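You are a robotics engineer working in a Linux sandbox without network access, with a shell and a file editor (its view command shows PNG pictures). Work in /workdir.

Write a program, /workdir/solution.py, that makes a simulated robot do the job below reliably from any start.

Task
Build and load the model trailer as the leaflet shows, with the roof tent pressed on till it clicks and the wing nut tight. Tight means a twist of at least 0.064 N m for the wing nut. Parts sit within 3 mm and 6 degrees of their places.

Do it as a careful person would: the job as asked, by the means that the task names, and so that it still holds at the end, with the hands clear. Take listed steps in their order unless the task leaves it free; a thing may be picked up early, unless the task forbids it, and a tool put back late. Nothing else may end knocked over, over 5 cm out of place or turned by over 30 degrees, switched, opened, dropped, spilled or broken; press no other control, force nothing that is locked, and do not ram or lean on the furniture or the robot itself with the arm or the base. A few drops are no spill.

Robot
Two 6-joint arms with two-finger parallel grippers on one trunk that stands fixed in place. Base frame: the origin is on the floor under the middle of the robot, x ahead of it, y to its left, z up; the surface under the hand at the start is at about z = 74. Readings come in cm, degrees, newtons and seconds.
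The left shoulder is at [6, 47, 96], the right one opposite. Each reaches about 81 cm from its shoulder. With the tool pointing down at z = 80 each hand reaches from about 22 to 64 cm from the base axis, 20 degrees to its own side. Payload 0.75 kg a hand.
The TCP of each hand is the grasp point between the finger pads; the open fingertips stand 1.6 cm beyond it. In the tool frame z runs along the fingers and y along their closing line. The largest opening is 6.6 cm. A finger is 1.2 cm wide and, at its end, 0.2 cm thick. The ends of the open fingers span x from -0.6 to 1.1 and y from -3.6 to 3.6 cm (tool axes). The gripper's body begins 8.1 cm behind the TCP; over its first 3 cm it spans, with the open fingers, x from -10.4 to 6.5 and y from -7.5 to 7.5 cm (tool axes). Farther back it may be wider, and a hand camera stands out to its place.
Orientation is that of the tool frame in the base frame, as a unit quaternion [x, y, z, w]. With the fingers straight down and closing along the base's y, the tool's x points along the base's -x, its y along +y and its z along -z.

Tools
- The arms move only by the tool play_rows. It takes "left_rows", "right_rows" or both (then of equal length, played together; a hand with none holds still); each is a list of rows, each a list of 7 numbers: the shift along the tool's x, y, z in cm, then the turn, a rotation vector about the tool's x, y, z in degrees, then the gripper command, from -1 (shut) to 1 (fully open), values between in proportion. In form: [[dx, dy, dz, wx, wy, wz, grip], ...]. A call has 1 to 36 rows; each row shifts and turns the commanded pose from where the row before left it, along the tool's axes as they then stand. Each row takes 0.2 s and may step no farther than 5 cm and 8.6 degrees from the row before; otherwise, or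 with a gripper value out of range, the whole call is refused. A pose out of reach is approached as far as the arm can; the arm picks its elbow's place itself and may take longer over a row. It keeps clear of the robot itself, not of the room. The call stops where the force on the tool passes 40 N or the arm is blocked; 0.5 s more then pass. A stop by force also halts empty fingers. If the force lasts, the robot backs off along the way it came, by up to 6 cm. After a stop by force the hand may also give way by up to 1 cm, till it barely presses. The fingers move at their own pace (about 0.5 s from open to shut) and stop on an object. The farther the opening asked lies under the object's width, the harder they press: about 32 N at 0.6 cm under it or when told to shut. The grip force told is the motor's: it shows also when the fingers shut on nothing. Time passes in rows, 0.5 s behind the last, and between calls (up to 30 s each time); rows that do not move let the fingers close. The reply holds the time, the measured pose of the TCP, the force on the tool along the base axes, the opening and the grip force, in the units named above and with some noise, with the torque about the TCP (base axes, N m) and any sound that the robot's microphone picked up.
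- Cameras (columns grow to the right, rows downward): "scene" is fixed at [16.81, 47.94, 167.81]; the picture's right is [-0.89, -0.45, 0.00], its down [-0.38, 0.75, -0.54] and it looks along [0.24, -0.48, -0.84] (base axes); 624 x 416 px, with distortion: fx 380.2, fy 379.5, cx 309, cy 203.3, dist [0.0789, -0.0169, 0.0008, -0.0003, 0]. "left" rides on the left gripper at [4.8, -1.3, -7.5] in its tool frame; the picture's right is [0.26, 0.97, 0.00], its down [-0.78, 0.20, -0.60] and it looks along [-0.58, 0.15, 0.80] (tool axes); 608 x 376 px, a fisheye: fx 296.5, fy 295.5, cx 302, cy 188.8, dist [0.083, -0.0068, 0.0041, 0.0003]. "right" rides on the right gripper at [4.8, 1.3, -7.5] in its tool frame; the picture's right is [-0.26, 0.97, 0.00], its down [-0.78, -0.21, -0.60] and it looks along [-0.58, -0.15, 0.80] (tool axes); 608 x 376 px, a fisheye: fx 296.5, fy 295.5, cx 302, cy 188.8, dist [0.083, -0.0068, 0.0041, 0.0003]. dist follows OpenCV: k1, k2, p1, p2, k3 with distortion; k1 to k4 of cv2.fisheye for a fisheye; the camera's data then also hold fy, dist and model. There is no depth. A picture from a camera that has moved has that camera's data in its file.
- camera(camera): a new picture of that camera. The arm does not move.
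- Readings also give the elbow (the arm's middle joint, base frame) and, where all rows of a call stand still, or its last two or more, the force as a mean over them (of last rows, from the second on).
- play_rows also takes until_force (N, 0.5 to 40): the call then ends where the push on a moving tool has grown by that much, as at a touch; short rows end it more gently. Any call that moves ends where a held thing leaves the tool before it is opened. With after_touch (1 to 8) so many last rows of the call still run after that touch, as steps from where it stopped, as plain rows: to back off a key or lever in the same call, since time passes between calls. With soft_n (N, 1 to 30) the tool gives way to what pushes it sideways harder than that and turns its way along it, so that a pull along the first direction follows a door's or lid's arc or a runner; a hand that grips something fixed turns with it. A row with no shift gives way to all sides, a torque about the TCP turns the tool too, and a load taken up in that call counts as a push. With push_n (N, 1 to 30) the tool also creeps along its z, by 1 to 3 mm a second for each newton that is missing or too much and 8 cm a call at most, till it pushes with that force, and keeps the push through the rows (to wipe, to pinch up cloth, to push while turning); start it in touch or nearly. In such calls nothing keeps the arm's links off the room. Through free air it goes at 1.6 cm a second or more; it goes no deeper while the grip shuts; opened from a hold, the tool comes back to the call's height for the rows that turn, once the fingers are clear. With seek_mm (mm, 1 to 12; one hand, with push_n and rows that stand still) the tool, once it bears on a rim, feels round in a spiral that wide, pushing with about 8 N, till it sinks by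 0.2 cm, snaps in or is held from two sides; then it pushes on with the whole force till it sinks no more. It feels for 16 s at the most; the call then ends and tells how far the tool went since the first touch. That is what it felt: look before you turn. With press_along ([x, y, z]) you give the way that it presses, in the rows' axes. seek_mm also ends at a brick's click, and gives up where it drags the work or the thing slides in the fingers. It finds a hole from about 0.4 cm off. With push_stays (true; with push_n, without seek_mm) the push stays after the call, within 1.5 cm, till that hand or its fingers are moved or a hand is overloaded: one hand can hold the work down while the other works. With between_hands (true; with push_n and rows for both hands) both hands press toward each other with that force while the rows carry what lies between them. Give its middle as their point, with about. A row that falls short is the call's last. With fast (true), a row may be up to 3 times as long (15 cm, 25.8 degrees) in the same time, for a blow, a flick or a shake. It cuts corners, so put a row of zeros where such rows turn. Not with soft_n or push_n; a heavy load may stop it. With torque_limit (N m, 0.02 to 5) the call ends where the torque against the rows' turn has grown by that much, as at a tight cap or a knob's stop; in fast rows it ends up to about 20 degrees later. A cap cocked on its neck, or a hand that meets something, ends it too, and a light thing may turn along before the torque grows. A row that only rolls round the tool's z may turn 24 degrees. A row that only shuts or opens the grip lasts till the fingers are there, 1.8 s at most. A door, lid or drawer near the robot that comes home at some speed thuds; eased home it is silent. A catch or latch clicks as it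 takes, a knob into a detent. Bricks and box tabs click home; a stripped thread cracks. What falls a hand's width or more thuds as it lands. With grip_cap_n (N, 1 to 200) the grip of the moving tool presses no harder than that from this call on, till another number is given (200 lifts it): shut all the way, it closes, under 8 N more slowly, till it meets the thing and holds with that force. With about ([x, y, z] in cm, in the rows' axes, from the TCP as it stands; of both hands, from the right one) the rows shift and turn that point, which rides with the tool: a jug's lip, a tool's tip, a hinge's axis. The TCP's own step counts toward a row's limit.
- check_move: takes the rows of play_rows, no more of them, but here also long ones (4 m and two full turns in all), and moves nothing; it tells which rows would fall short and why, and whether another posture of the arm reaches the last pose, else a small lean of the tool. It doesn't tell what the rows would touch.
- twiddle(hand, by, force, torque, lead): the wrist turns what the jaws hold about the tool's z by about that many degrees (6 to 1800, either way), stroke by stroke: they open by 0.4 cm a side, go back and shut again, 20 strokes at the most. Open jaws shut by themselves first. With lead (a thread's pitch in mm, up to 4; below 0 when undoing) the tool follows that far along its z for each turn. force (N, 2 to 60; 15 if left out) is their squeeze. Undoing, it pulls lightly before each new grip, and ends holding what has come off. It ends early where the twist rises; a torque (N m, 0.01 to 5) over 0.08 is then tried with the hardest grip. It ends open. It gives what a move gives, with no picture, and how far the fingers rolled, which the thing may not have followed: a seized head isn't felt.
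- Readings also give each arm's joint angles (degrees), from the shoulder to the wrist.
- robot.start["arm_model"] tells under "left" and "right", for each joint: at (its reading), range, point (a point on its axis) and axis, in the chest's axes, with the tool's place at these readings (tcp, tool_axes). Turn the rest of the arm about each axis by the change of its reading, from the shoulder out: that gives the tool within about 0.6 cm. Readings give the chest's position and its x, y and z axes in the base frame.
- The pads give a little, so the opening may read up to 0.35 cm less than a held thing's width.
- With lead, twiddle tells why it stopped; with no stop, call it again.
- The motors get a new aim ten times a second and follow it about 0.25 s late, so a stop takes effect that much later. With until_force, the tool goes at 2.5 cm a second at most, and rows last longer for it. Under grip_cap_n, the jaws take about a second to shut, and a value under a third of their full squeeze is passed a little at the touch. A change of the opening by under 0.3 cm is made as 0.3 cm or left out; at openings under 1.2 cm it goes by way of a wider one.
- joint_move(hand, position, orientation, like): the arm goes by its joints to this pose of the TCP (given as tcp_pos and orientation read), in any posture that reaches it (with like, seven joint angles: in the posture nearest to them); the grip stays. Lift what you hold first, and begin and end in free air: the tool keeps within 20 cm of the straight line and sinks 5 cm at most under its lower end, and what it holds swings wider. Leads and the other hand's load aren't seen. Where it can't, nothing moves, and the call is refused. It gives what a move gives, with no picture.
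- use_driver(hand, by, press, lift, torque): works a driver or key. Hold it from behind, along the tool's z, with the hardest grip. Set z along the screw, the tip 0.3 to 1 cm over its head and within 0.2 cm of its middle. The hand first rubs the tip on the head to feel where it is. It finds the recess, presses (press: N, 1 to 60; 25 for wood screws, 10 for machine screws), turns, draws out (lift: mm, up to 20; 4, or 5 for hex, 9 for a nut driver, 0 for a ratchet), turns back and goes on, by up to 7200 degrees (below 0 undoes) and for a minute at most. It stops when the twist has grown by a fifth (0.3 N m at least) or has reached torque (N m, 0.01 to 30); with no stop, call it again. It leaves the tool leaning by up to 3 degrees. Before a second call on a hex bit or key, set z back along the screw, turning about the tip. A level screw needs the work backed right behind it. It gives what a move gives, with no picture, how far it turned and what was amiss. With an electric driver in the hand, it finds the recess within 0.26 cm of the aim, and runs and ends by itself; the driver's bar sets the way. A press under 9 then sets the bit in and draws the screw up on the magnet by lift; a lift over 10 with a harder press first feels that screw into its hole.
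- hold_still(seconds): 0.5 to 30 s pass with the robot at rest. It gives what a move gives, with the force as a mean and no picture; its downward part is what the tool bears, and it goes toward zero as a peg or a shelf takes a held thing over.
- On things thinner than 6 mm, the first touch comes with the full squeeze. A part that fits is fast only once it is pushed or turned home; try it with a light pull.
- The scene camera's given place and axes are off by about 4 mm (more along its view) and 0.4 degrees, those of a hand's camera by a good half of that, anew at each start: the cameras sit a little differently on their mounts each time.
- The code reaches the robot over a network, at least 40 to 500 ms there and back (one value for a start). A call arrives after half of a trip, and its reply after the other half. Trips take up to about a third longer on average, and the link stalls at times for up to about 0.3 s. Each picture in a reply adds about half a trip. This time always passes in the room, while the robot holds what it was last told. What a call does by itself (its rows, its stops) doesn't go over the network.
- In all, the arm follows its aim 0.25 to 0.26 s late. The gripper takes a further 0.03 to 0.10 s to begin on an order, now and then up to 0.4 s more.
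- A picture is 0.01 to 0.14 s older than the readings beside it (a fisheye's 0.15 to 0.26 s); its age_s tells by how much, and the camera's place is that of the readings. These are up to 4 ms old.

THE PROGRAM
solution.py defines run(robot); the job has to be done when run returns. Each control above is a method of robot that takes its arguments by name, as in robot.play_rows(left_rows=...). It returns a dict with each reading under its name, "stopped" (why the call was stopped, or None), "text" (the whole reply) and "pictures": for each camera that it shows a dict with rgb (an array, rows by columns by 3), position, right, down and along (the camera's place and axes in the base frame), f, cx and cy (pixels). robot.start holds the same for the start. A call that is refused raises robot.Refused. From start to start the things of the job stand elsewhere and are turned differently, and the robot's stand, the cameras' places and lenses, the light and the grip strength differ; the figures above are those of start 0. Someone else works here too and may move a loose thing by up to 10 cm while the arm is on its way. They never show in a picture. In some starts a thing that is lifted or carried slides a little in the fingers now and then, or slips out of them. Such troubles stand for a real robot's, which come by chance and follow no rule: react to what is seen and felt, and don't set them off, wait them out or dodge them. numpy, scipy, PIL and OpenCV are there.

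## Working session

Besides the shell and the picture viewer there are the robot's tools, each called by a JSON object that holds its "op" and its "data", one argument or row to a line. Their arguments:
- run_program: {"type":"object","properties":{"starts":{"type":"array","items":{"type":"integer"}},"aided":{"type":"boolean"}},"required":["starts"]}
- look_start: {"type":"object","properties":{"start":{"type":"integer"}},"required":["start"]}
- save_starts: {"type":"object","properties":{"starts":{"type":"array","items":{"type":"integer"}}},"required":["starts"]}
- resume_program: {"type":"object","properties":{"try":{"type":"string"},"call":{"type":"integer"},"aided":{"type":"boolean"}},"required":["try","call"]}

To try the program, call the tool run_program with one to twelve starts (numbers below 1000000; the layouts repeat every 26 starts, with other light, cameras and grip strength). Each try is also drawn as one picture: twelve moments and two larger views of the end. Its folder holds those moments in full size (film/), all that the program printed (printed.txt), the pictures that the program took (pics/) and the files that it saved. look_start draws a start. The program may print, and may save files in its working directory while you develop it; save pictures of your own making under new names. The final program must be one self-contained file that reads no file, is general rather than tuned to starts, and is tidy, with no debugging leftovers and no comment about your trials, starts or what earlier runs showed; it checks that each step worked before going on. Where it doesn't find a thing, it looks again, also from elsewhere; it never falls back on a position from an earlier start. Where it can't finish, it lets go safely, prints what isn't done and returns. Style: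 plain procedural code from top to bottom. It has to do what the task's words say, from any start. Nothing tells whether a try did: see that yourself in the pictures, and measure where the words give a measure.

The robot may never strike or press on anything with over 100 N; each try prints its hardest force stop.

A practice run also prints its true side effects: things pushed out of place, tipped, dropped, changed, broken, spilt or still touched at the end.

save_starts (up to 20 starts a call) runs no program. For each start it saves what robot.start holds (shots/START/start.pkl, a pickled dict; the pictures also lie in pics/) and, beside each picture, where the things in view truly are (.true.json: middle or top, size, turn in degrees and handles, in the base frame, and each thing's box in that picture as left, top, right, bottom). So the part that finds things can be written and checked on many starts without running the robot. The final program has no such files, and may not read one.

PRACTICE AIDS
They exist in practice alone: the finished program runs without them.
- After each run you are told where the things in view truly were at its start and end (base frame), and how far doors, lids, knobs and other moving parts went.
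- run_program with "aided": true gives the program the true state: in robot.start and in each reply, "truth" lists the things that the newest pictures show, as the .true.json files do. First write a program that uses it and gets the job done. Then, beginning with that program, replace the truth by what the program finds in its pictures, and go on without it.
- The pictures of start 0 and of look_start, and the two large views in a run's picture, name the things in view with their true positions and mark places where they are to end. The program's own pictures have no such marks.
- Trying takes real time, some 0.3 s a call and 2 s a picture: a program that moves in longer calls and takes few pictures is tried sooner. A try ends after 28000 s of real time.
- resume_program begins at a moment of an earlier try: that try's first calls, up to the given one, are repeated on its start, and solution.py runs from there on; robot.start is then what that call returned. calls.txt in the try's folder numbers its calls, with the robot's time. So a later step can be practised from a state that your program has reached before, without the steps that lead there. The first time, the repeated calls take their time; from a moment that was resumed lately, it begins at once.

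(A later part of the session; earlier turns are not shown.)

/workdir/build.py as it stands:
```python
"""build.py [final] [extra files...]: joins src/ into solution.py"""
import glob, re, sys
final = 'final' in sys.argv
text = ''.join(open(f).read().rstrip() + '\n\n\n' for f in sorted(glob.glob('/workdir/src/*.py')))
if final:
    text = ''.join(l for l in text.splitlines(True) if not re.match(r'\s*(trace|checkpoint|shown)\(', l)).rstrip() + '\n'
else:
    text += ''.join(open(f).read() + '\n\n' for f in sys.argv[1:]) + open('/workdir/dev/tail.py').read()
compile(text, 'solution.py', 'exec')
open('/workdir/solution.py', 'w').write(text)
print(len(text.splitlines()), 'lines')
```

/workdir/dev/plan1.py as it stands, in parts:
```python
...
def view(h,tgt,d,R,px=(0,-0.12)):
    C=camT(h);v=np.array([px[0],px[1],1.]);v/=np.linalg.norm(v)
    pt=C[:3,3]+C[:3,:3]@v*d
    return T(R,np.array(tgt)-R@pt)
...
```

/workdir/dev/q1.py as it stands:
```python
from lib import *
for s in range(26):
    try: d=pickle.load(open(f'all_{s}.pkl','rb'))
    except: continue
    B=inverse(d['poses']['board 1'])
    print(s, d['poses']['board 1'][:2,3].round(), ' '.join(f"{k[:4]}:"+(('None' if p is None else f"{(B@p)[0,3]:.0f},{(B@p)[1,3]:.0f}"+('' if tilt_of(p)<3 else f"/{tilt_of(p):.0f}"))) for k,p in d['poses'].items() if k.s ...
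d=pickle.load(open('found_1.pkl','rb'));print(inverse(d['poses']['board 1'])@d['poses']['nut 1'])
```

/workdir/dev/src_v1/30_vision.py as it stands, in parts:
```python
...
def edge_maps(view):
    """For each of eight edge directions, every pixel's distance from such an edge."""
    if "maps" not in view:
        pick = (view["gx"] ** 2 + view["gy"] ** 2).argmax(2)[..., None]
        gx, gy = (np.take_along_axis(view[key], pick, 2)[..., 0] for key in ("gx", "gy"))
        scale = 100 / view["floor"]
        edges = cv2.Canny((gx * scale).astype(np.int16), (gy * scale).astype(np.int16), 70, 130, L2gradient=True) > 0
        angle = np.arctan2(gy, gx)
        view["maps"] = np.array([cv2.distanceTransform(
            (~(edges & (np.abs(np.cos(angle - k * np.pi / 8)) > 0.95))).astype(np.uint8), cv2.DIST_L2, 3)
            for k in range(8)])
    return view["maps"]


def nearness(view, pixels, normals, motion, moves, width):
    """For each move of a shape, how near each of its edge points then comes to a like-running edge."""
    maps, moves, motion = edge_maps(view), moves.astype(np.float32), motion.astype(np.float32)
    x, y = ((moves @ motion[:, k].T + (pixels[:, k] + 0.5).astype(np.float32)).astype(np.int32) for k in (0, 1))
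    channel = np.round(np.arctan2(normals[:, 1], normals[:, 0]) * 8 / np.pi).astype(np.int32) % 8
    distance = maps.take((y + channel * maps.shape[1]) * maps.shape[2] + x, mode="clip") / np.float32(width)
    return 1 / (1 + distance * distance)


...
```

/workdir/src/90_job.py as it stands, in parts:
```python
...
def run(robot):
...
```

```bash
cd /workdir/dev; cat > mem.py <<'E'
import subprocess,sys,resource
subprocess.run(sys.argv[1:]);print('peak MB',resource.getrusage(resource.RUSAGE_CHILDREN).ru_maxrss/1024)
E
export OMP_NUM_THREADS=1 OPENBLAS_NUM_THREADS=1; (python3 mem.py python3 resurvey.py q 012_start1 > p1.txt 2>&1; python3 resurvey.py q 019_start6 >> p1.txt 2>&1 ) & python3 mem.py python3 plan5.py "[5,0]"; wait; cat p1.txt
```

```text
5 [56. -2.] 22s <-4.3,-1.0,-20 30> | mudg L1>0 R35>35(2.9) | <-5.8,-2.0,0 30> | mudg L25>25 R0>0(1.0) | tank L31>45 R30>30(1.6) | cool L20>20 R20>20(1.2) | ches L26>25 R10>10(0.7) | can L32>35(1.9) | can L26>25(0.9) | bott L24>25(2.1) | side R30>30(2.6) | side L30>30(2.2) | <-6.4,-2.0,10 5> | end R20>20(2.7) | end R5>5(0.4) | hoop R20>20(1.3) | hoop R10>10(0.1) | <-6.4,-2.8,-20 5> | rack R5>5(0.8) | whee L15>15 R10>10(0.4) | tent R26>25(1.3) | nut L1>0 R0>0(1.0)
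0 [46. -7.] 25s <-4.3,-2.0,0 0> | mudg L0>0 R5>5(1.0) | mudg L1>5 R0>0(1.0) | tank L40>40(2.8) | cool L1>0 R0>0(0.5) | ches L10>10 R5>5(0.3) | can L23>25(1.1) | can L15>15(0.4) | bott L15>15(1.7) | side R0>0(0.3) | side R5>5(0.0) | end R5>5(1.4) | end R0>0(0.3) | hoop R10>10(0.1) | hoop R0>0(0.0) | rack R0>0(0.6) | whee L4>5 R15>15(0.4) | tent R5>5(0.1) | nut L0>0 R0>0(0.3)
peak MB 157.7890625
012_start1 16s calibrated 29 [-0.09 -0.15  0.39  2.01  0.5  -1.29] [-0.09 -0.13 -0.1   1.78 -0.83  1.37] [45.99 -1.34 74.8   0.    0.    0.38] [ 4.54 -5.52  6.24  0.    0.   -0.06]
     side 0.87 side 0.85 end 0.76 end 0.78 hoop 0.76 hoop 0.71 rack 0.76 tank 0.82 ches 0.74 can 0.76 can 0.72 bott 0.67 mudg 0.80 mudg 0.79 whee 0.93 cool 0.85 tent 0.86 nut 0.44
peak MB 420.76171875
019_start6 16s calibrated 28 [-1.84  0.65 -0.27  4.97  0.04  0.3 ] [ 1.36  0.    0.74 -4.14 -0.7   1.01] [55.84 -1.85 74.55  0.    0.   -0.06] [ 4.49 -5.54  6.24  0.    0.   -0.07]
     side 0.90 side 0.83 end 0.76 end 0.75 hoop 0.73 hoop 0.72 rack 0.70 tank 0.81 ches 0.85 can 0.79 can 0.71 bott 0.60 mudg 0.81 mudg 0.80 whee 0.93 cool 0.89 tent 0.85 nut 0.63
```

```bash
cd /workdir; python3 - <<'E'
def sub(p,old,new):
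    s=open(p).read();assert s.count(old)==1,(p,old,s.count(old));open(p,'w').write(s.replace(old,new))
p='src/30_vision.py'
sub(p,'''every pixel's distance from such an edge."""''','''every pixel's distance from such an edge in eighths of a pixel."""''')
sub(p,'''        view["maps"] = np.array([cv2.distanceTransform(
            (~(edges & (np.abs(np.cos(angle - k * np.pi / 8)) > 0.95))).astype(np.uint8), cv2.DIST_L2, 3)
            for k in range(8)])''','''        masks = [~(edges & (np.abs(np.cos(angle - k * np.pi / 8)) > 0.95)) for k in range(8)]
        view["maps"] = np.array([cv2.convertScaleAbs(cv2.distanceTransform(mask.astype(np.uint8), cv2.DIST_L2, 3), alpha=8)
                                 for mask in masks])''')
sub(p,'/ np.float32(width)','/ np.float32(8 * width)')
E
cd dev; python3 mem.py python3 resurvey.py q 012_start1; python3 q1.py | sed -n 2p; cd ..; python3 build.py
```

```text
012_start1 23s calibrated 29 [-0.09 -0.15  0.38  2.02  0.5  -1.29] [-0.09 -0.13 -0.1   1.78 -0.83  1.37] [45.99 -1.34 74.8   0.    0.    0.38] [ 4.54 -5.52  6.24  0.    0.   -0.06]
     side 0.87 side 0.85 end 0.76 end 0.79 hoop 0.76 hoop 0.69 rack 0.76 tank 0.82 ches 0.77 can 0.76 can 0.72 bott 0.66 mudg 0.80 mudg 0.78 whee 0.93 cool 0.85 tent 0.86 nut 0.45
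peak MB 331.7265625
1 [46. -1.] mudg:-4,35 mudg:-14,42/6 tank:18,29/10 cool:11,30 ches:11,22 can :-2,44 can :-18,27/92 bott:3,25 whee:-5,24 tent:-2,-41 nut :-17,31/19
2174 lines
```

{"op": "run_program", "data": {
  "starts": [36,40,47,49,31,32,42,27,43,46,33,52]
}}

```text
start 36: the program ran to its end; ended at 1358 s after 776 calls; force stops 0; side effects: none; picture: runs/020_start36/film.png
truly, at the start (base frame, cm): model water tank middle [57.0, 35.2, 76.8], turned -90.0 degrees; model cool box middle [66.6, 25.5, 75.7], turned 135.0 degrees; model tool chest middle [57.0, 20.4, 76.4], turned -90.0 degrees; model gas bottle middle [49.0, 23.2, 77.1], turned -90.0 degrees; model fuel can middle [49.9, 38.4, 77.1], turned -15.0 degrees; model mudguard middle [43.2, 39.9, 75.6], turned 60.0 degrees; long side panel middle [33.5, 9.2, 77.0], turned -90.0 degrees; short end panel middle [38.0, -29.3, 77.0], turned -90.0 degrees; rack hoop middle [47.8, -27.3, 79.8], turned -90.0 degrees; model fuel can middle [28.5, 42.0, 74.8], turned 41.0 degrees; model mudguard middle [31.2, 30.2, 75.6], turned 23.0 degrees; long side panel middle [33.5, -11.8, 77.0], turned -90.0 degrees; short end panel middle [33.0, -29.3, 77.0], turned -90.0 degrees; rack hoop middle [43.0, -27.3, 79.8], turned -90.0 degrees; roof rack middle [56.5, -30.8, 77.6], turned -90.0 degrees; trailer spare wheel middle [40.5, 22.7, 76.1], turned -90.0 degrees
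truly, at the end (base frame, cm): model water tank middle [46.3, -3.9, 83.0], turned 90.0 degrees; model cool box middle [46.2, -9.5, 82.8], turned 90.0 degrees; model tool chest middle [46.3, -15.0, 82.6], turned -90.0 degrees; model gas bottle middle [46.1, 5.6, 82.7], turned -120.0 degrees; model fuel can middle [48.9, 3.2, 82.7], turned 90.0 degrees; model mudguard middle [38.2, -10.4, 80.4], turned -90.0 degrees; long side panel middle [40.6, -9.4, 81.9], turned -90.0 degrees; short end panel middle [40.0, -25.7, 75.9], turned -87.0 degrees; rack hoop middle [47.8, -27.3, 79.8], turned -90.0 degrees; model fuel can middle [43.5, 3.2, 82.7], turned -89.0 degrees; model mudguard middle [54.2, -10.4, 80.4], turned -90.0 degrees; long side panel middle [51.8, -9.4, 81.9], turned -90.0 degrees; short end panel middle [33.0, -29.3, 77.0], turned -90.0 degrees; rack hoop middle [43.0, -27.3, 79.8], turned -90.0 degrees; roof rack middle [56.5, -30.8, 77.6], turned -90.0 degrees; trailer spare wheel middle [40.5, 22.7, 76.1], turned -90.0 degrees
began 09:47:34
Not done: end, end, hoop, hoop, rack, wheel, tent, nut
ended 10:11:33 calls 776 real 1439 in robot 1149 cpu 114

start 40: the program ran to its end; ended at 576 s after 289 calls; force stops 0; side effects: none; picture: runs/020_start40/film.png
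truly, at the start (base frame, cm): model water tank middle [57.0, 30.2, 76.8], turned -90.0 degrees; model cool box middle [64.6, 25.5, 76.3], turned 123.0 degrees; model tool chest middle [57.0, 15.4, 76.4], turned -90.0 degrees; model gas bottle middle [49.0, 18.2, 77.1], turned -90.0 degrees; model fuel can middle [29.6, 36.0, 76.7], turned 89.0 degrees; model mudguard middle [41.5, 27.7, 76.0], turned -90.0 degrees; long side panel middle [33.5, 4.2, 77.0], turned -90.0 degrees; short end panel middle [38.0, -34.3, 77.0], turned -90.0 degrees; rack hoop middle [47.8, -32.3, 79.8], turned -90.0 degrees; model fuel can middle [48.8, 36.8, 76.2], turned 178.0 degrees; model mudguard middle [34.5, 27.7, 76.0], turned -90.0 degrees; long side panel middle [33.5, -16.8, 77.0], turned -90.0 degrees; short end panel middle [33.0, -34.3, 77.0], turned -90.0 degrees; rack hoop middle [43.0, -32.3, 79.8], turned -90.0 degrees; roof rack middle [56.5, -35.8, 77.6], turned -90.0 degrees; trailer spare wheel middle [40.5, 17.7, 76.1], turned -90.0 degrees
truly, at the end (base frame, cm): model water tank middle [46.3, -8.7, 83.0], turned -89.0 degrees; model cool box middle [46.5, -14.2, 82.8], turned 91.0 degrees; model tool chest middle [39.9, -8.2, 76.4], turned -89.0 degrees; model gas bottle middle [49.0, 18.2, 77.1], turned -90.0 degrees; model fuel can middle [29.6, 36.0, 76.7], turned 89.0 degrees; model mudguard middle [54.4, -15.2, 80.4], turned -89.0 degrees; long side panel middle [33.5, 4.2, 77.0], turned -90.0 degrees; short end panel middle [38.0, -34.3, 77.0], turned -90.0 degrees; rack hoop middle [47.8, -32.3, 79.8], turned -90.0 degrees; model fuel can middle [48.8, 36.8, 76.2], turned 178.0 degrees; model mudguard middle [38.4, -15.4, 80.4], turned 91.0 degrees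; long side panel middle [33.5, -16.8, 77.0], turned -90.0 degrees; short end panel middle [33.0, -34.3, 77.0], turned -90.0 degrees; rack hoop middle [43.0, -32.3, 79.8], turned -90.0 degrees; roof rack middle [56.5, -35.8, 77.6], turned -90.0 degrees; trailer spare wheel middle [40.5, 17.7, 76.1], turned -90.0 degrees
began 09:51:09
Not done: chest, can, can, bottle, side, side, end, end, hoop, hoop, rack, wheel, tent, nut
ended 10:01:45 calls 289 real 636 in robot 384 cpu 77

start 47: the program ran to its end; ended at 1611 s after 818 calls; force stops 0; side effects: none; picture: runs/020_start47/film.png
truly, at the start (base frame, cm): model water tank middle [57.0, 35.2, 76.8], turned -90.0 degrees; model cool box middle [64.9, 24.8, 76.2], turned 86.0 degrees; model tool chest middle [64.3, 16.2, 76.0], turned -6.0 degrees; model gas bottle middle [34.9, 28.4, 77.1], turned 146.0 degrees; model fuel can middle [48.1, 42.9, 74.8], turned -141.0 degrees; model mudguard middle [41.5, 32.7, 76.0], turned -90.0 degrees; long side panel middle [33.5, 9.2, 77.0], turned -90.0 degrees; short end panel middle [38.0, -29.3, 77.0], turned -90.0 degrees; rack hoop middle [47.8, -27.3, 79.8], turned -90.0 degrees; model fuel can middle [40.4, 41.7, 76.2], turned -32.0 degrees; model mudguard middle [31.5, 39.4, 75.6], turned 147.0 degrees; long side panel middle [33.5, -11.8, 77.0], turned -90.0 degrees; short end panel middle [33.0, -29.3, 77.0], turned -90.0 degrees; rack hoop middle [43.0, -27.3, 79.8], turned -90.0 degrees; roof rack middle [56.5, -30.8, 77.6], turned -90.0 degrees; trailer spare wheel middle [40.5, 22.7, 76.1], turned -90.0 degrees
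truly, at the end (base frame, cm): model water tank middle [46.6, -3.6, 83.0], turned 91.0 degrees; model cool box middle [46.6, -9.2, 82.8], turned -89.0 degrees; model tool chest middle [46.8, -14.8, 82.6], turned -89.0 degrees; model gas bottle middle [46.3, 5.7, 82.7], turned -108.0 degrees; model fuel can middle [49.1, 3.5, 82.7], turned 91.0 degrees; model mudguard middle [54.6, -10.0, 80.4], turned -89.0 degrees; long side panel middle [41.0, -9.3, 81.9], turned -89.0 degrees; short end panel middle [46.5, 0.2, 81.9], turned -179.0 degrees; rack hoop middle [46.4, 0.2, 84.7], turned -179.0 degrees; model fuel can middle [43.7, 3.4, 82.7], turned 90.0 degrees; model mudguard middle [38.6, -10.3, 80.4], turned 91.0 degrees; long side panel middle [52.2, -9.0, 81.9], turned 91.0 degrees; short end panel middle [46.8, -18.5, 82.0], turned -179.0 degrees; rack hoop middle [44.6, -19.0, 79.6], turned 163.0 degrees; roof rack middle [56.7, -30.8, 77.6], turned -91.0 degrees; trailer spare wheel middle [40.5, 22.7, 76.1], turned -90.0 degrees
began 09:51:09
Not done: hoop, rack, wheel, tent, nut
ended 10:16:46 calls 818 real 1537 in robot 1220 cpu 146

start 49: the program ran to its end; ended at 523 s after 234 calls; force stops 0; side effects: none; picture: runs/020_start49/film.png
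truly, at the start (base frame, cm): model water tank middle [69.3, 24.6, 76.6], turned 138.0 degrees; model cool box middle [70.4, 15.7, 76.2], turned 72.0 degrees; model tool chest middle [62.0, 10.4, 76.4], turned -90.0 degrees; model gas bottle middle [47.1, 32.1, 76.2], turned 84.0 degrees; model fuel can middle [52.2, 28.6, 77.1], turned -49.0 degrees; model mudguard middle [46.5, 22.7, 76.0], turned -90.0 degrees; long side panel middle [38.5, -0.8, 77.0], turned -90.0 degrees; short end panel middle [43.0, -39.3, 77.0], turned -90.0 degrees; rack hoop middle [52.8, -37.3, 79.8], turned -90.0 degrees; model fuel can middle [54.0, 18.9, 77.1], turned -90.0 degrees; model mudguard middle [38.1, 28.0, 75.6], turned -70.0 degrees; long side panel middle [38.5, -21.8, 77.0], turned -90.0 degrees; short end panel middle [38.0, -39.3, 77.0], turned -90.0 degrees; rack hoop middle [48.0, -37.3, 79.8], turned -90.0 degrees; roof rack middle [61.5, -40.8, 77.6], turned -90.0 degrees; trailer spare wheel middle [45.5, 12.7, 76.1], turned -90.0 degrees
truly, at the end (base frame, cm): model water tank middle [51.3, -13.7, 83.0], turned 91.0 degrees; model cool box middle [70.4, 15.7, 76.2], turned 72.0 degrees; model tool chest middle [62.0, 10.4, 76.4], turned -90.0 degrees; model gas bottle middle [47.1, 32.1, 76.2], turned 84.0 degrees; model fuel can middle [52.2, 28.6, 77.1], turned -49.0 degrees; model mudguard middle [59.4, -20.1, 80.4], turned -89.0 degrees; long side panel middle [38.5, -0.8, 77.0], turned -90.0 degrees; short end panel middle [43.0, -39.3, 77.0], turned -90.0 degrees; rack hoop middle [52.8, -37.3, 79.8], turned -90.0 degrees; model fuel can middle [54.0, 18.9, 77.1], turned -90.0 degrees; model mudguard middle [43.3, -20.4, 80.4], turned -89.0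 degrees; long side panel middle [38.5, -21.8, 77.0], turned -90.0 degrees; short end panel middle [38.0, -39.3, 77.0], turned -90.0 degrees; rack hoop middle [48.0, -37.3, 79.8], turned -90.0 degrees; roof rack middle [61.5, -40.8, 77.6], turned -90.0 degrees; trailer spare wheel middle [45.5, 12.7, 76.1], turned -90.0 degrees
began 09:48:14
Not done: cooler, chest, can, can, bottle, side, side, end, end, hoop, hoop, rack, wheel, tent, nut
ended 10:00:17 calls 234 real 723 in robot 478 cpu 70

start 31: the program ran to its end; ended at 126 s after 38 calls; force stops 0; side effects: none; picture: runs/020_start31/film.png
truly, at the start (base frame, cm): model water tank middle [73.7, 34.1, 76.6], turned -88.0 degrees; model cool box middle [67.0, 27.7, 76.6], turned -90.0 degrees; model tool chest middle [67.0, 20.4, 76.4], turned -90.0 degrees; model gas bottle middle [59.0, 23.2, 77.1], turned -90.0 degrees; model fuel can middle [58.1, 38.6, 77.1], turned -54.0 degrees; model mudguard middle [51.5, 32.7, 76.0], turned -90.0 degrees; long side panel middle [43.5, 9.2, 77.0], turned -90.0 degrees; short end panel middle [48.0, -29.3, 77.0], turned -90.0 degrees; rack hoop middle [57.8, -27.3, 79.8], turned -90.0 degrees; model fuel can middle [40.0, 33.5, 77.1], turned -157.0 degrees; model mudguard middle [44.5, 32.7, 76.0], turned -90.0 degrees; long side panel middle [43.5, -11.8, 77.0], turned -90.0 degrees; short end panel middle [43.0, -29.3, 77.0], turned -90.0 degrees; rack hoop middle [53.0, -27.3, 79.8], turned -90.0 degrees; roof rack middle [66.5, -30.8, 77.6], turned -90.0 degrees; trailer spare wheel middle [50.5, 22.7, 76.1], turned -90.0 degrees
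truly, at the end (base frame, cm): model water tank middle [73.7, 34.1, 76.6], turned -88.0 degrees; model cool box middle [67.0, 27.7, 76.6], turned -90.0 degrees; model tool chest middle [67.0, 20.4, 76.4], turned -90.0 degrees; model gas bottle middle [59.0, 23.2, 77.1], turned -90.0 degrees; model fuel can middle [58.1, 38.6, 77.1], turned -54.0 degrees; model mudguard middle [51.5, 32.7, 76.0], turned -90.0 degrees; long side panel middle [43.5, 9.2, 77.0], turned -90.0 degrees; short end panel middle [48.0, -29.3, 77.0], turned -90.0 degrees; rack hoop middle [57.8, -27.3, 79.8], turned -90.0 degrees; model fuel can middle [40.0, 33.5, 77.1], turned -157.0 degrees; model mudguard middle [44.5, 32.7, 76.0], turned -90.0 degrees; long side panel middle [43.5, -11.8, 77.0], turned -90.0 degrees; short end panel middle [43.0, -29.3, 77.0], turned -90.0 degrees; rack hoop middle [53.0, -27.3, 79.8], turned -90.0 degrees; roof rack middle [66.5, -30.8, 77.6], turned -90.0 degrees; model roof tent middle [41.7, -41.6, 76.1], turned 169.0 degrees
began 09:51:06
Not done: mudguard, mudguard, tank, cooler, chest, can, can, bottle, side, side, end, end, hoop, hoop, rack, wheel, tent, nut
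ended 09:56:02 calls 38 real 297 in robot 76 cpu 52

start 32: the program ran to its end; ended at 163 s after 55 calls; force stops 0; side effects: none; picture: runs/020_start32/film.png
truly, at the start (base frame, cm): model water tank middle [74.1, 35.2, 76.6], turned -104.0 degrees; model cool box middle [67.0, 27.7, 76.6], turned -90.0 degrees; model tool chest middle [67.0, 20.4, 76.4], turned -90.0 degrees; model gas bottle middle [52.0, 42.0, 76.2], turned 73.0 degrees; model fuel can middle [59.8, 36.6, 77.1], turned 34.0 degrees; model mudguard middle [51.5, 32.7, 76.0], turned -90.0 degrees; long side panel middle [43.5, 9.2, 77.0], turned -90.0 degrees; short end panel middle [48.0, -29.3, 77.0], turned -90.0 degrees; rack hoop middle [57.8, -27.3, 79.8], turned -90.0 degrees; model fuel can middle [35.6, 38.3, 74.8], turned 68.0 degrees; model mudguard middle [44.5, 32.7, 76.0], turned -90.0 degrees; long side panel middle [43.5, -11.8, 77.0], turned -90.0 degrees; short end panel middle [43.0, -29.3, 77.0], turned -90.0 degrees; rack hoop middle [53.0, -27.3, 79.8], turned -90.0 degrees; roof rack middle [66.5, -30.8, 77.6], turned -90.0 degrees; trailer spare wheel middle [50.5, 22.7, 76.1], turned -90.0 degrees
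truly, at the end (base frame, cm): model water tank middle [74.1, 35.2, 76.6], turned -104.0 degrees; model cool box middle [67.0, 27.7, 76.6], turned -90.0 degrees; model tool chest middle [67.0, 20.4, 76.4], turned -90.0 degrees; model gas bottle middle [52.0, 42.0, 76.2], turned 73.0 degrees; model fuel can middle [59.8, 36.6, 77.1], turned 34.0 degrees; model mudguard middle [51.5, 32.7, 76.0], turned -90.0 degrees; long side panel middle [43.5, 9.2, 77.0], turned -90.0 degrees; short end panel middle [48.0, -29.3, 77.0], turned -90.0 degrees; rack hoop middle [57.8, -27.3, 79.8], turned -90.0 degrees; model fuel can middle [35.6, 38.3, 74.8], turned 68.0 degrees; model mudguard middle [44.5, 32.7, 76.0], turned -90.0 degrees; long side panel middle [43.5, -11.8, 77.0], turned -90.0 degrees; short end panel middle [43.0, -29.3, 77.0], turned -90.0 degrees; rack hoop middle [53.0, -27.3, 79.8], turned -90.0 degrees; roof rack middle [66.5, -30.8, 77.6], turned -90.0 degrees; trailer spare wheel middle [50.5, 22.7, 76.1], turned -90.0 degrees
began 09:47:38
Not done: mudguard, mudguard, tank, cooler, chest, can, can, bottle, side, side, end, end, hoop, hoop, rack, wheel, tent, nut
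ended 09:55:21 calls 55 real 464 in robot 249 cpu 56

start 42: the program ran to its end; ended at 170 s after 55 calls; force stops 0; side effects: none; picture: runs/020_start42/film.png
truly, at the start (base frame, cm): model water tank middle [71.3, 20.8, 75.9], turned -179.0 degrees; model cool box middle [68.6, 29.8, 76.4], turned -119.0 degrees; model tool chest middle [62.0, 15.4, 76.4], turned -90.0 degrees; model gas bottle middle [54.0, 18.2, 77.1], turned -90.0 degrees; model fuel can middle [54.0, 30.7, 77.1], turned -90.0 degrees; model mudguard middle [47.7, 35.5, 75.6], turned -51.0 degrees; long side panel middle [38.5, 4.2, 77.0], turned -90.0 degrees; short end panel middle [43.0, -34.3, 77.0], turned -90.0 degrees; rack hoop middle [52.8, -32.3, 79.8], turned -90.0 degrees; model fuel can middle [54.0, 23.9, 77.1], turned -90.0 degrees; model mudguard middle [39.5, 27.7, 76.0], turned -90.0 degrees; long side panel middle [38.5, -16.8, 77.0], turned -90.0 degrees; short end panel middle [38.0, -34.3, 77.0], turned -90.0 degrees; rack hoop middle [48.0, -32.3, 79.8], turned -90.0 degrees; roof rack middle [61.5, -35.8, 77.6], turned -90.0 degrees; trailer spare wheel middle [32.9, 27.3, 75.8], turned 21.0 degrees
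truly, at the end (base frame, cm): model water tank middle [71.3, 20.8, 75.9], turned -179.0 degrees; model cool box middle [68.6, 29.8, 76.4], turned -119.0 degrees; model tool chest middle [62.0, 15.4, 76.4], turned -90.0 degrees; model gas bottle middle [54.0, 18.2, 77.1], turned -90.0 degrees; model fuel can middle [54.0, 30.7, 77.1], turned -90.0 degrees; model mudguard middle [47.7, 35.5, 75.6], turned -51.0 degrees; long side panel middle [38.5, 4.2, 77.0], turned -90.0 degrees; short end panel middle [43.0, -34.3, 77.0], turned -90.0 degrees; rack hoop middle [52.8, -32.3, 79.8], turned -90.0 degrees; model fuel can middle [54.0, 23.9, 77.1], turned -90.0 degrees; model mudguard middle [39.5, 27.7, 76.0], turned -90.0 degrees; long side panel middle [38.5, -16.8, 77.0], turned -90.0 degrees; short end panel middle [38.0, -34.3, 77.0], turned -90.0 degrees; rack hoop middle [48.0, -32.3, 79.8], turned -90.0 degrees; roof rack middle [61.5, -35.8, 77.6], turned -90.0 degrees; trailer spare wheel middle [32.9, 27.3, 75.8], turned 21.0 degrees
began 09:47:37
Not done: mudguard, mudguard, tank, cooler, chest, can, can, bottle, side, side, end, end, hoop, hoop, rack, wheel, tent, nut
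ended 09:55:37 calls 55 real 479 in robot 257 cpu 54

start 27: the program ran to its end; ended at 1495 s after 869 calls; force stops 0; side effects: none; picture: runs/020_start27/film.png
truly, at the start (base frame, cm): model water tank middle [64.6, 27.6, 76.5], turned 38.0 degrees; model cool box middle [57.0, 27.7, 76.6], turned -90.0 degrees; model tool chest middle [57.0, 20.4, 76.4], turned -90.0 degrees; model gas bottle middle [49.0, 23.2, 77.1], turned -90.0 degrees; model fuel can middle [43.6, 42.0, 76.2], turned -22.0 degrees; model mudguard middle [41.5, 32.7, 76.0], turned -90.0 degrees; long side panel middle [33.5, 9.2, 77.0], turned -90.0 degrees; short end panel middle [38.0, -29.3, 77.0], turned -90.0 degrees; rack hoop middle [47.8, -27.3, 79.8], turned -90.0 degrees; model fuel can middle [26.1, 26.3, 74.8], turned -123.0 degrees; model mudguard middle [32.4, 40.0, 75.6], turned -52.0 degrees; long side panel middle [33.5, -11.8, 77.0], turned -90.0 degrees; short end panel middle [33.0, -29.3, 77.0], turned -90.0 degrees; rack hoop middle [43.0, -27.3, 79.8], turned -90.0 degrees; roof rack middle [56.5, -30.8, 77.6], turned -90.0 degrees; trailer spare wheel middle [40.5, 22.7, 76.1], turned -90.0 degrees
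truly, at the end (base frame, cm): model water tank middle [46.1, -3.4, 83.0], turned 91.0 degrees; model cool box middle [46.3, -9.0, 82.8], turned -89.0 degrees; model tool chest middle [46.3, -14.6, 82.6], turned -89.0 degrees; model gas bottle middle [46.0, 5.9, 82.7], turned -89.0 degrees; model fuel can middle [43.3, 3.6, 82.7], turned 91.0 degrees; model mudguard middle [54.2, -10.0, 80.4], turned -89.0 degrees; long side panel middle [40.6, -9.1, 81.9], turned -89.0 degrees; short end panel middle [46.1, 0.4, 81.9], turned -179.0 degrees; rack hoop middle [46.1, 0.4, 84.7], turned -179.0 degrees; model fuel can middle [48.8, 3.7, 82.7], turned 92.0 degrees; model mudguard middle [38.3, -10.2, 80.4], turned -89.0 degrees; long side panel middle [51.8, -9.0, 81.9], turned 91.0 degrees; short end panel middle [46.3, -18.5, 81.9], turned -179.0 degrees; rack hoop middle [56.0, -27.2, 77.5], turned -93.0 degrees; roof rack middle [56.6, -30.8, 77.6], turned -91.0 degrees; trailer spare wheel middle [40.5, 22.7, 76.1], turned -90.0 degrees
began 09:48:10
Not done: hoop, rack, wheel, tent, nut
ended 10:15:08 calls 869 real 1619 in robot 1242 cpu 191

start 43: the program ran to its end; ended at 386 s after 198 calls; force stops 0; side effects: none; picture: runs/020_start43/film.png
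truly, at the start (base frame, cm): model water tank middle [57.0, 35.2, 76.8], turned -90.0 degrees; model cool box middle [57.0, 27.7, 76.6], turned -90.0 degrees; model tool chest middle [57.0, 20.4, 76.4], turned -90.0 degrees; model gas bottle middle [49.1, 36.7, 77.1], turned 173.0 degrees; model fuel can middle [41.1, 35.5, 77.1], turned -180.0 degrees; model mudguard middle [46.6, 41.7, 75.1], turned -175.0 degrees; long side panel middle [33.5, 9.2, 77.0], turned -90.0 degrees; short end panel middle [38.0, -29.3, 77.0], turned -90.0 degrees; rack hoop middle [47.8, -27.3, 79.8], turned -90.0 degrees; model fuel can middle [49.0, 28.9, 77.1], turned -90.0 degrees; model mudguard middle [28.4, 36.9, 75.5], turned -96.0 degrees; long side panel middle [33.5, -11.8, 77.0], turned -90.0 degrees; short end panel middle [33.0, -29.3, 77.0], turned -90.0 degrees; rack hoop middle [43.0, -27.3, 79.8], turned -90.0 degrees; roof rack middle [56.5, -30.8, 77.6], turned -90.0 degrees; trailer spare wheel middle [40.5, 22.7, 76.1], turned -90.0 degrees
truly, at the end (base frame, cm): model water tank middle [57.0, 35.2, 76.8], turned -90.0 degrees; model cool box middle [57.0, 27.7, 76.6], turned -90.0 degrees; model tool chest middle [57.0, 20.4, 76.4], turned -90.0 degrees; model gas bottle middle [49.1, 36.7, 77.1], turned 173.0 degrees; model fuel can middle [41.1, 35.5, 77.1], turned -180.0 degrees; model mudguard middle [54.2, -10.2, 80.4], turned 90.0 degrees; long side panel middle [33.5, 9.2, 77.0], turned -90.0 degrees; short end panel middle [38.0, -29.3, 77.0], turned -90.0 degrees; rack hoop middle [47.8, -27.3, 79.8], turned -90.0 degrees; model fuel can middle [49.0, 28.9, 77.1], turned -90.0 degrees; model mudguard middle [28.4, 36.9, 75.5], turned -96.0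 degrees; long side panel middle [33.5, -11.8, 77.0], turned -90.0 degrees; short end panel middle [33.0, -29.3, 77.0], turned -90.0 degrees; rack hoop middle [43.0, -27.3, 79.8], turned -90.0 degrees; roof rack middle [56.5, -30.8, 77.6], turned -90.0 degrees; trailer spare wheel middle [40.5, 22.7, 76.1], turned -90.0 degrees
began 09:48:12
Not done: mudguard, tank, cooler, chest, can, can, bottle, side, side, end, end, hoop, hoop, rack, wheel, tent, nut
ended 09:58:58 calls 198 real 646 in robot 393 cpu 69

start 46: the program ran to its end; ended at 235 s after 104 calls; force stops 0; side effects: none; picture: runs/020_start46/film.png
truly, at the start (base frame, cm): model water tank middle [69.8, 34.8, 76.5], turned -87.0 degrees; model cool box middle [69.4, 21.6, 76.2], turned -173.0 degrees; model tool chest middle [62.0, 20.4, 76.4], turned -90.0 degrees; model gas bottle middle [54.0, 23.2, 77.1], turned -90.0 degrees; model fuel can middle [51.1, 36.5, 77.1], turned 118.0 degrees; model mudguard middle [46.5, 32.7, 76.0], turned -90.0 degrees; long side panel middle [38.5, 9.2, 77.0], turned -90.0 degrees; short end panel middle [43.0, -29.3, 77.0], turned -90.0 degrees; rack hoop middle [52.8, -27.3, 79.8], turned -90.0 degrees; model fuel can middle [54.0, 28.9, 77.1], turned -90.0 degrees; model mudguard middle [37.4, 38.6, 75.6], turned -142.0 degrees; long side panel middle [38.5, -11.8, 77.0], turned -90.0 degrees; short end panel middle [38.0, -29.3, 77.0], turned -90.0 degrees; rack hoop middle [48.0, -27.3, 79.8], turned -90.0 degrees; roof rack middle [61.5, -30.8, 77.6], turned -90.0 degrees; trailer spare wheel middle [45.5, 22.7, 76.1], turned -90.0 degrees
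truly, at the end (base frame, cm): model water tank middle [69.8, 34.8, 76.5], turned -87.0 degrees; model cool box middle [69.4, 21.6, 76.2], turned -173.0 degrees; model gas bottle middle [54.0, 23.2, 77.1], turned -90.0 degrees; model mudguard middle [57.6, -10.7, 80.4], turned 89.0 degrees; long side panel middle [38.5, 9.2, 77.0], turned -90.0 degrees; short end panel middle [43.0, -29.3, 77.0], turned -90.0 degrees; rack hoop middle [52.8, -27.3, 79.8], turned -90.0 degrees; model mudguard middle [37.4, 38.6, 75.6], turned -142.0 degrees; long side panel middle [38.5, -11.8, 77.0], turned -90.0 degrees; short end panel middle [38.0, -29.3, 77.0], turned -90.0 degrees; rack hoop middle [48.0, -27.3, 79.8], turned -90.0 degrees; roof rack middle [61.5, -30.8, 77.6], turned -90.0 degrees; wing nut middle [35.2, 28.8, 75.7], turned 113.0 degrees; model roof tent middle [44.4, -41.4, 76.1], turned -97.0 degrees; trailer chassis middle [49.7, -3.5, 78.4], turned -91.0 degrees
began 09:48:14
Not done: mudguard, tank, cooler, chest, can, can, bottle, side, side, end, end, hoop, hoop, rack, wheel, tent, nut
ended 09:57:07 calls 104 real 534 in robot 295 cpu 64

start 33: the program ran to its end; ended at 1782 s after 1026 calls; force stops 0; side effects: none; picture: runs/020_start33/film.png
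truly, at the start (base frame, cm): model water tank middle [65.2, 21.0, 76.5], turned 52.0 degrees; model cool box middle [57.0, 17.7, 76.6], turned -90.0 degrees; model tool chest middle [57.0, 10.4, 76.4], turned -90.0 degrees; model gas bottle middle [34.5, 11.7, 77.1], turned -11.0 degrees; model fuel can middle [32.6, 20.9, 77.1], turned 114.0 degrees; model mudguard middle [41.7, 30.4, 75.6], turned 81.0 degrees; long side panel middle [33.5, -0.8, 77.0], turned -90.0 degrees; short end panel middle [38.0, -39.3, 77.0], turned -90.0 degrees; rack hoop middle [47.8, -37.3, 79.8], turned -90.0 degrees; model fuel can middle [48.6, 31.1, 76.2], turned 146.0 degrees; model mudguard middle [32.5, 31.9, 75.1], turned -7.0 degrees; long side panel middle [33.5, -21.8, 77.0], turned -90.0 degrees; short end panel middle [33.0, -39.3, 77.0], turned -90.0 degrees; rack hoop middle [43.0, -37.3, 79.8], turned -90.0 degrees; roof rack middle [56.5, -40.8, 77.6], turned -90.0 degrees; trailer spare wheel middle [40.5, 12.7, 76.1], turned -90.0 degrees
truly, at the end (base frame, cm): model water tank middle [46.0, -13.6, 83.0], turned -88.0 degrees; model cool box middle [46.2, -19.1, 82.8], turned -88.0 degrees; model tool chest middle [46.4, -24.7, 82.6], turned 92.0 degrees; model gas bottle middle [45.8, -4.2, 82.7], turned -40.0 degrees; model fuel can middle [48.6, -6.4, 82.7], turned 92.0 degrees; long side panel middle [40.6, -19.3, 81.9], turned -88.0 degrees; short end panel middle [46.0, -9.8, 81.9], turned -178.0 degrees; rack hoop middle [46.0, -9.8, 84.7], turned -179.0 degrees; model fuel can middle [43.2, -6.5, 82.7], turned -89.0 degrees; model mudguard middle [38.3, -20.4, 80.4], turned -88.0 degrees; short end panel middle [46.5, -28.6, 81.9], turned -178.0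 degrees; rack hoop middle [46.5, -28.6, 84.7], turned 2.0 degrees; roof rack middle [46.2, -19.2, 90.2], turned -89.0 degrees; trailer spare wheel middle [46.3, -24.4, 90.1], turned 91.0 degrees; wing nut middle [46.3, -24.4, 92.1], turned -19.0 degrees; model roof tent middle [46.1, -15.6, 90.1], turned 91.0 degrees
began 09:47:36
The trailer is built: the tent clicked and the wing nut is tight.
ended 10:20:19 calls 1026 real 1964 in robot 1667 cpu 136

start 52: the program ran to its end; ended at 1729 s after 1090 calls; force stops 0; side effects: none; picture: runs/020_start52/film.png
truly, at the start (base frame, cm): model water tank middle [66.6, 27.3, 75.9], turned -46.0 degrees; model cool box middle [57.0, 22.7, 76.6], turned -90.0 degrees; model tool chest middle [57.0, 15.4, 76.4], turned -90.0 degrees; model gas bottle middle [34.8, 15.7, 77.1], turned -174.0 degrees; model fuel can middle [49.0, 30.7, 77.1], turned -90.0 degrees; model mudguard middle [48.5, 36.8, 75.1], turned -179.0 degrees; long side panel middle [33.5, 4.2, 77.0], turned -90.0 degrees; short end panel middle [38.0, -34.3, 77.0], turned -90.0 degrees; rack hoop middle [47.8, -32.3, 79.8], turned -90.0 degrees; model fuel can middle [49.0, 23.9, 77.1], turned -90.0 degrees; model mudguard middle [31.0, 33.2, 75.6], turned -7.0 degrees; long side panel middle [33.5, -16.8, 77.0], turned -90.0 degrees; short end panel middle [33.0, -34.3, 77.0], turned -90.0 degrees; rack hoop middle [43.0, -32.3, 79.8], turned -90.0 degrees; roof rack middle [56.5, -35.8, 77.6], turned -90.0 degrees; trailer spare wheel middle [40.5, 17.7, 76.1], turned -90.0 degrees
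truly, at the end (base frame, cm): model water tank middle [46.5, -8.7, 83.0], turned -89.0 degrees; model cool box middle [46.5, -14.2, 82.8], turned 91.0 degrees; model tool chest middle [46.6, -19.8, 82.6], turned 91.0 degrees; model gas bottle middle [46.2, 0.7, 82.7], turned -7.0 degrees; model fuel can middle [43.6, -1.6, 82.7], turned -89.0 degrees; long side panel middle [40.9, -14.3, 81.9], turned -89.0 degrees; short end panel middle [46.4, -4.8, 81.9], turned 1.0 degrees; rack hoop middle [46.4, -4.8, 84.7], turned 1.0 degrees; model mudguard middle [38.5, -15.3, 80.4], turned -89.0 degrees; short end panel middle [46.6, -23.6, 81.9], turned -179.0 degrees; rack hoop middle [46.7, -23.6, 84.7], turned -179.0 degrees; roof rack middle [46.5, -14.2, 90.2], turned -89.0 degrees; trailer spare wheel middle [46.5, -19.4, 90.1], turned 90.0 degrees; wing nut middle [46.6, -19.4, 92.1], turned -14.0 degrees; model roof tent middle [46.5, -10.6, 90.1], turned 90.0 degrees; trailer chassis middle [46.4, -8.1, 78.4], turned -89.0 degrees
began 09:51:07
The trailer is built: the tent clicked and the wing nut is tight.
ended 10:22:34 calls 1090 real 1888 in robot 1564 cpu 150
```

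```bash
cd /workdir; ls; ls runs | tail -20; wc -l src/*.py
```

```text
build.py
dev
lay.py
pics
runs
shots
solution.py
src
start0
v
019_start15
019_start18
019_start19
019_start24
019_start3
019_start4
019_start6
019_start9
020_start27
020_start31
020_start32
020_start33
020_start36
020_start40
020_start42
020_start43
020_start46
020_start47
020_start49
020_start52
   123 src/10_geometry.py
    94 src/20_shapes.py
   169 src/25_models.py
   177 src/30_vision.py
   153 src/40_arms.py
   115 src/45_space.py
   123 src/50_sight.py
   331 src/55_find.py
   149 src/60_plan.py
   337 src/70_hands.py
   194 src/80_steps.py
    75 src/90_job.py
  2040 total
```

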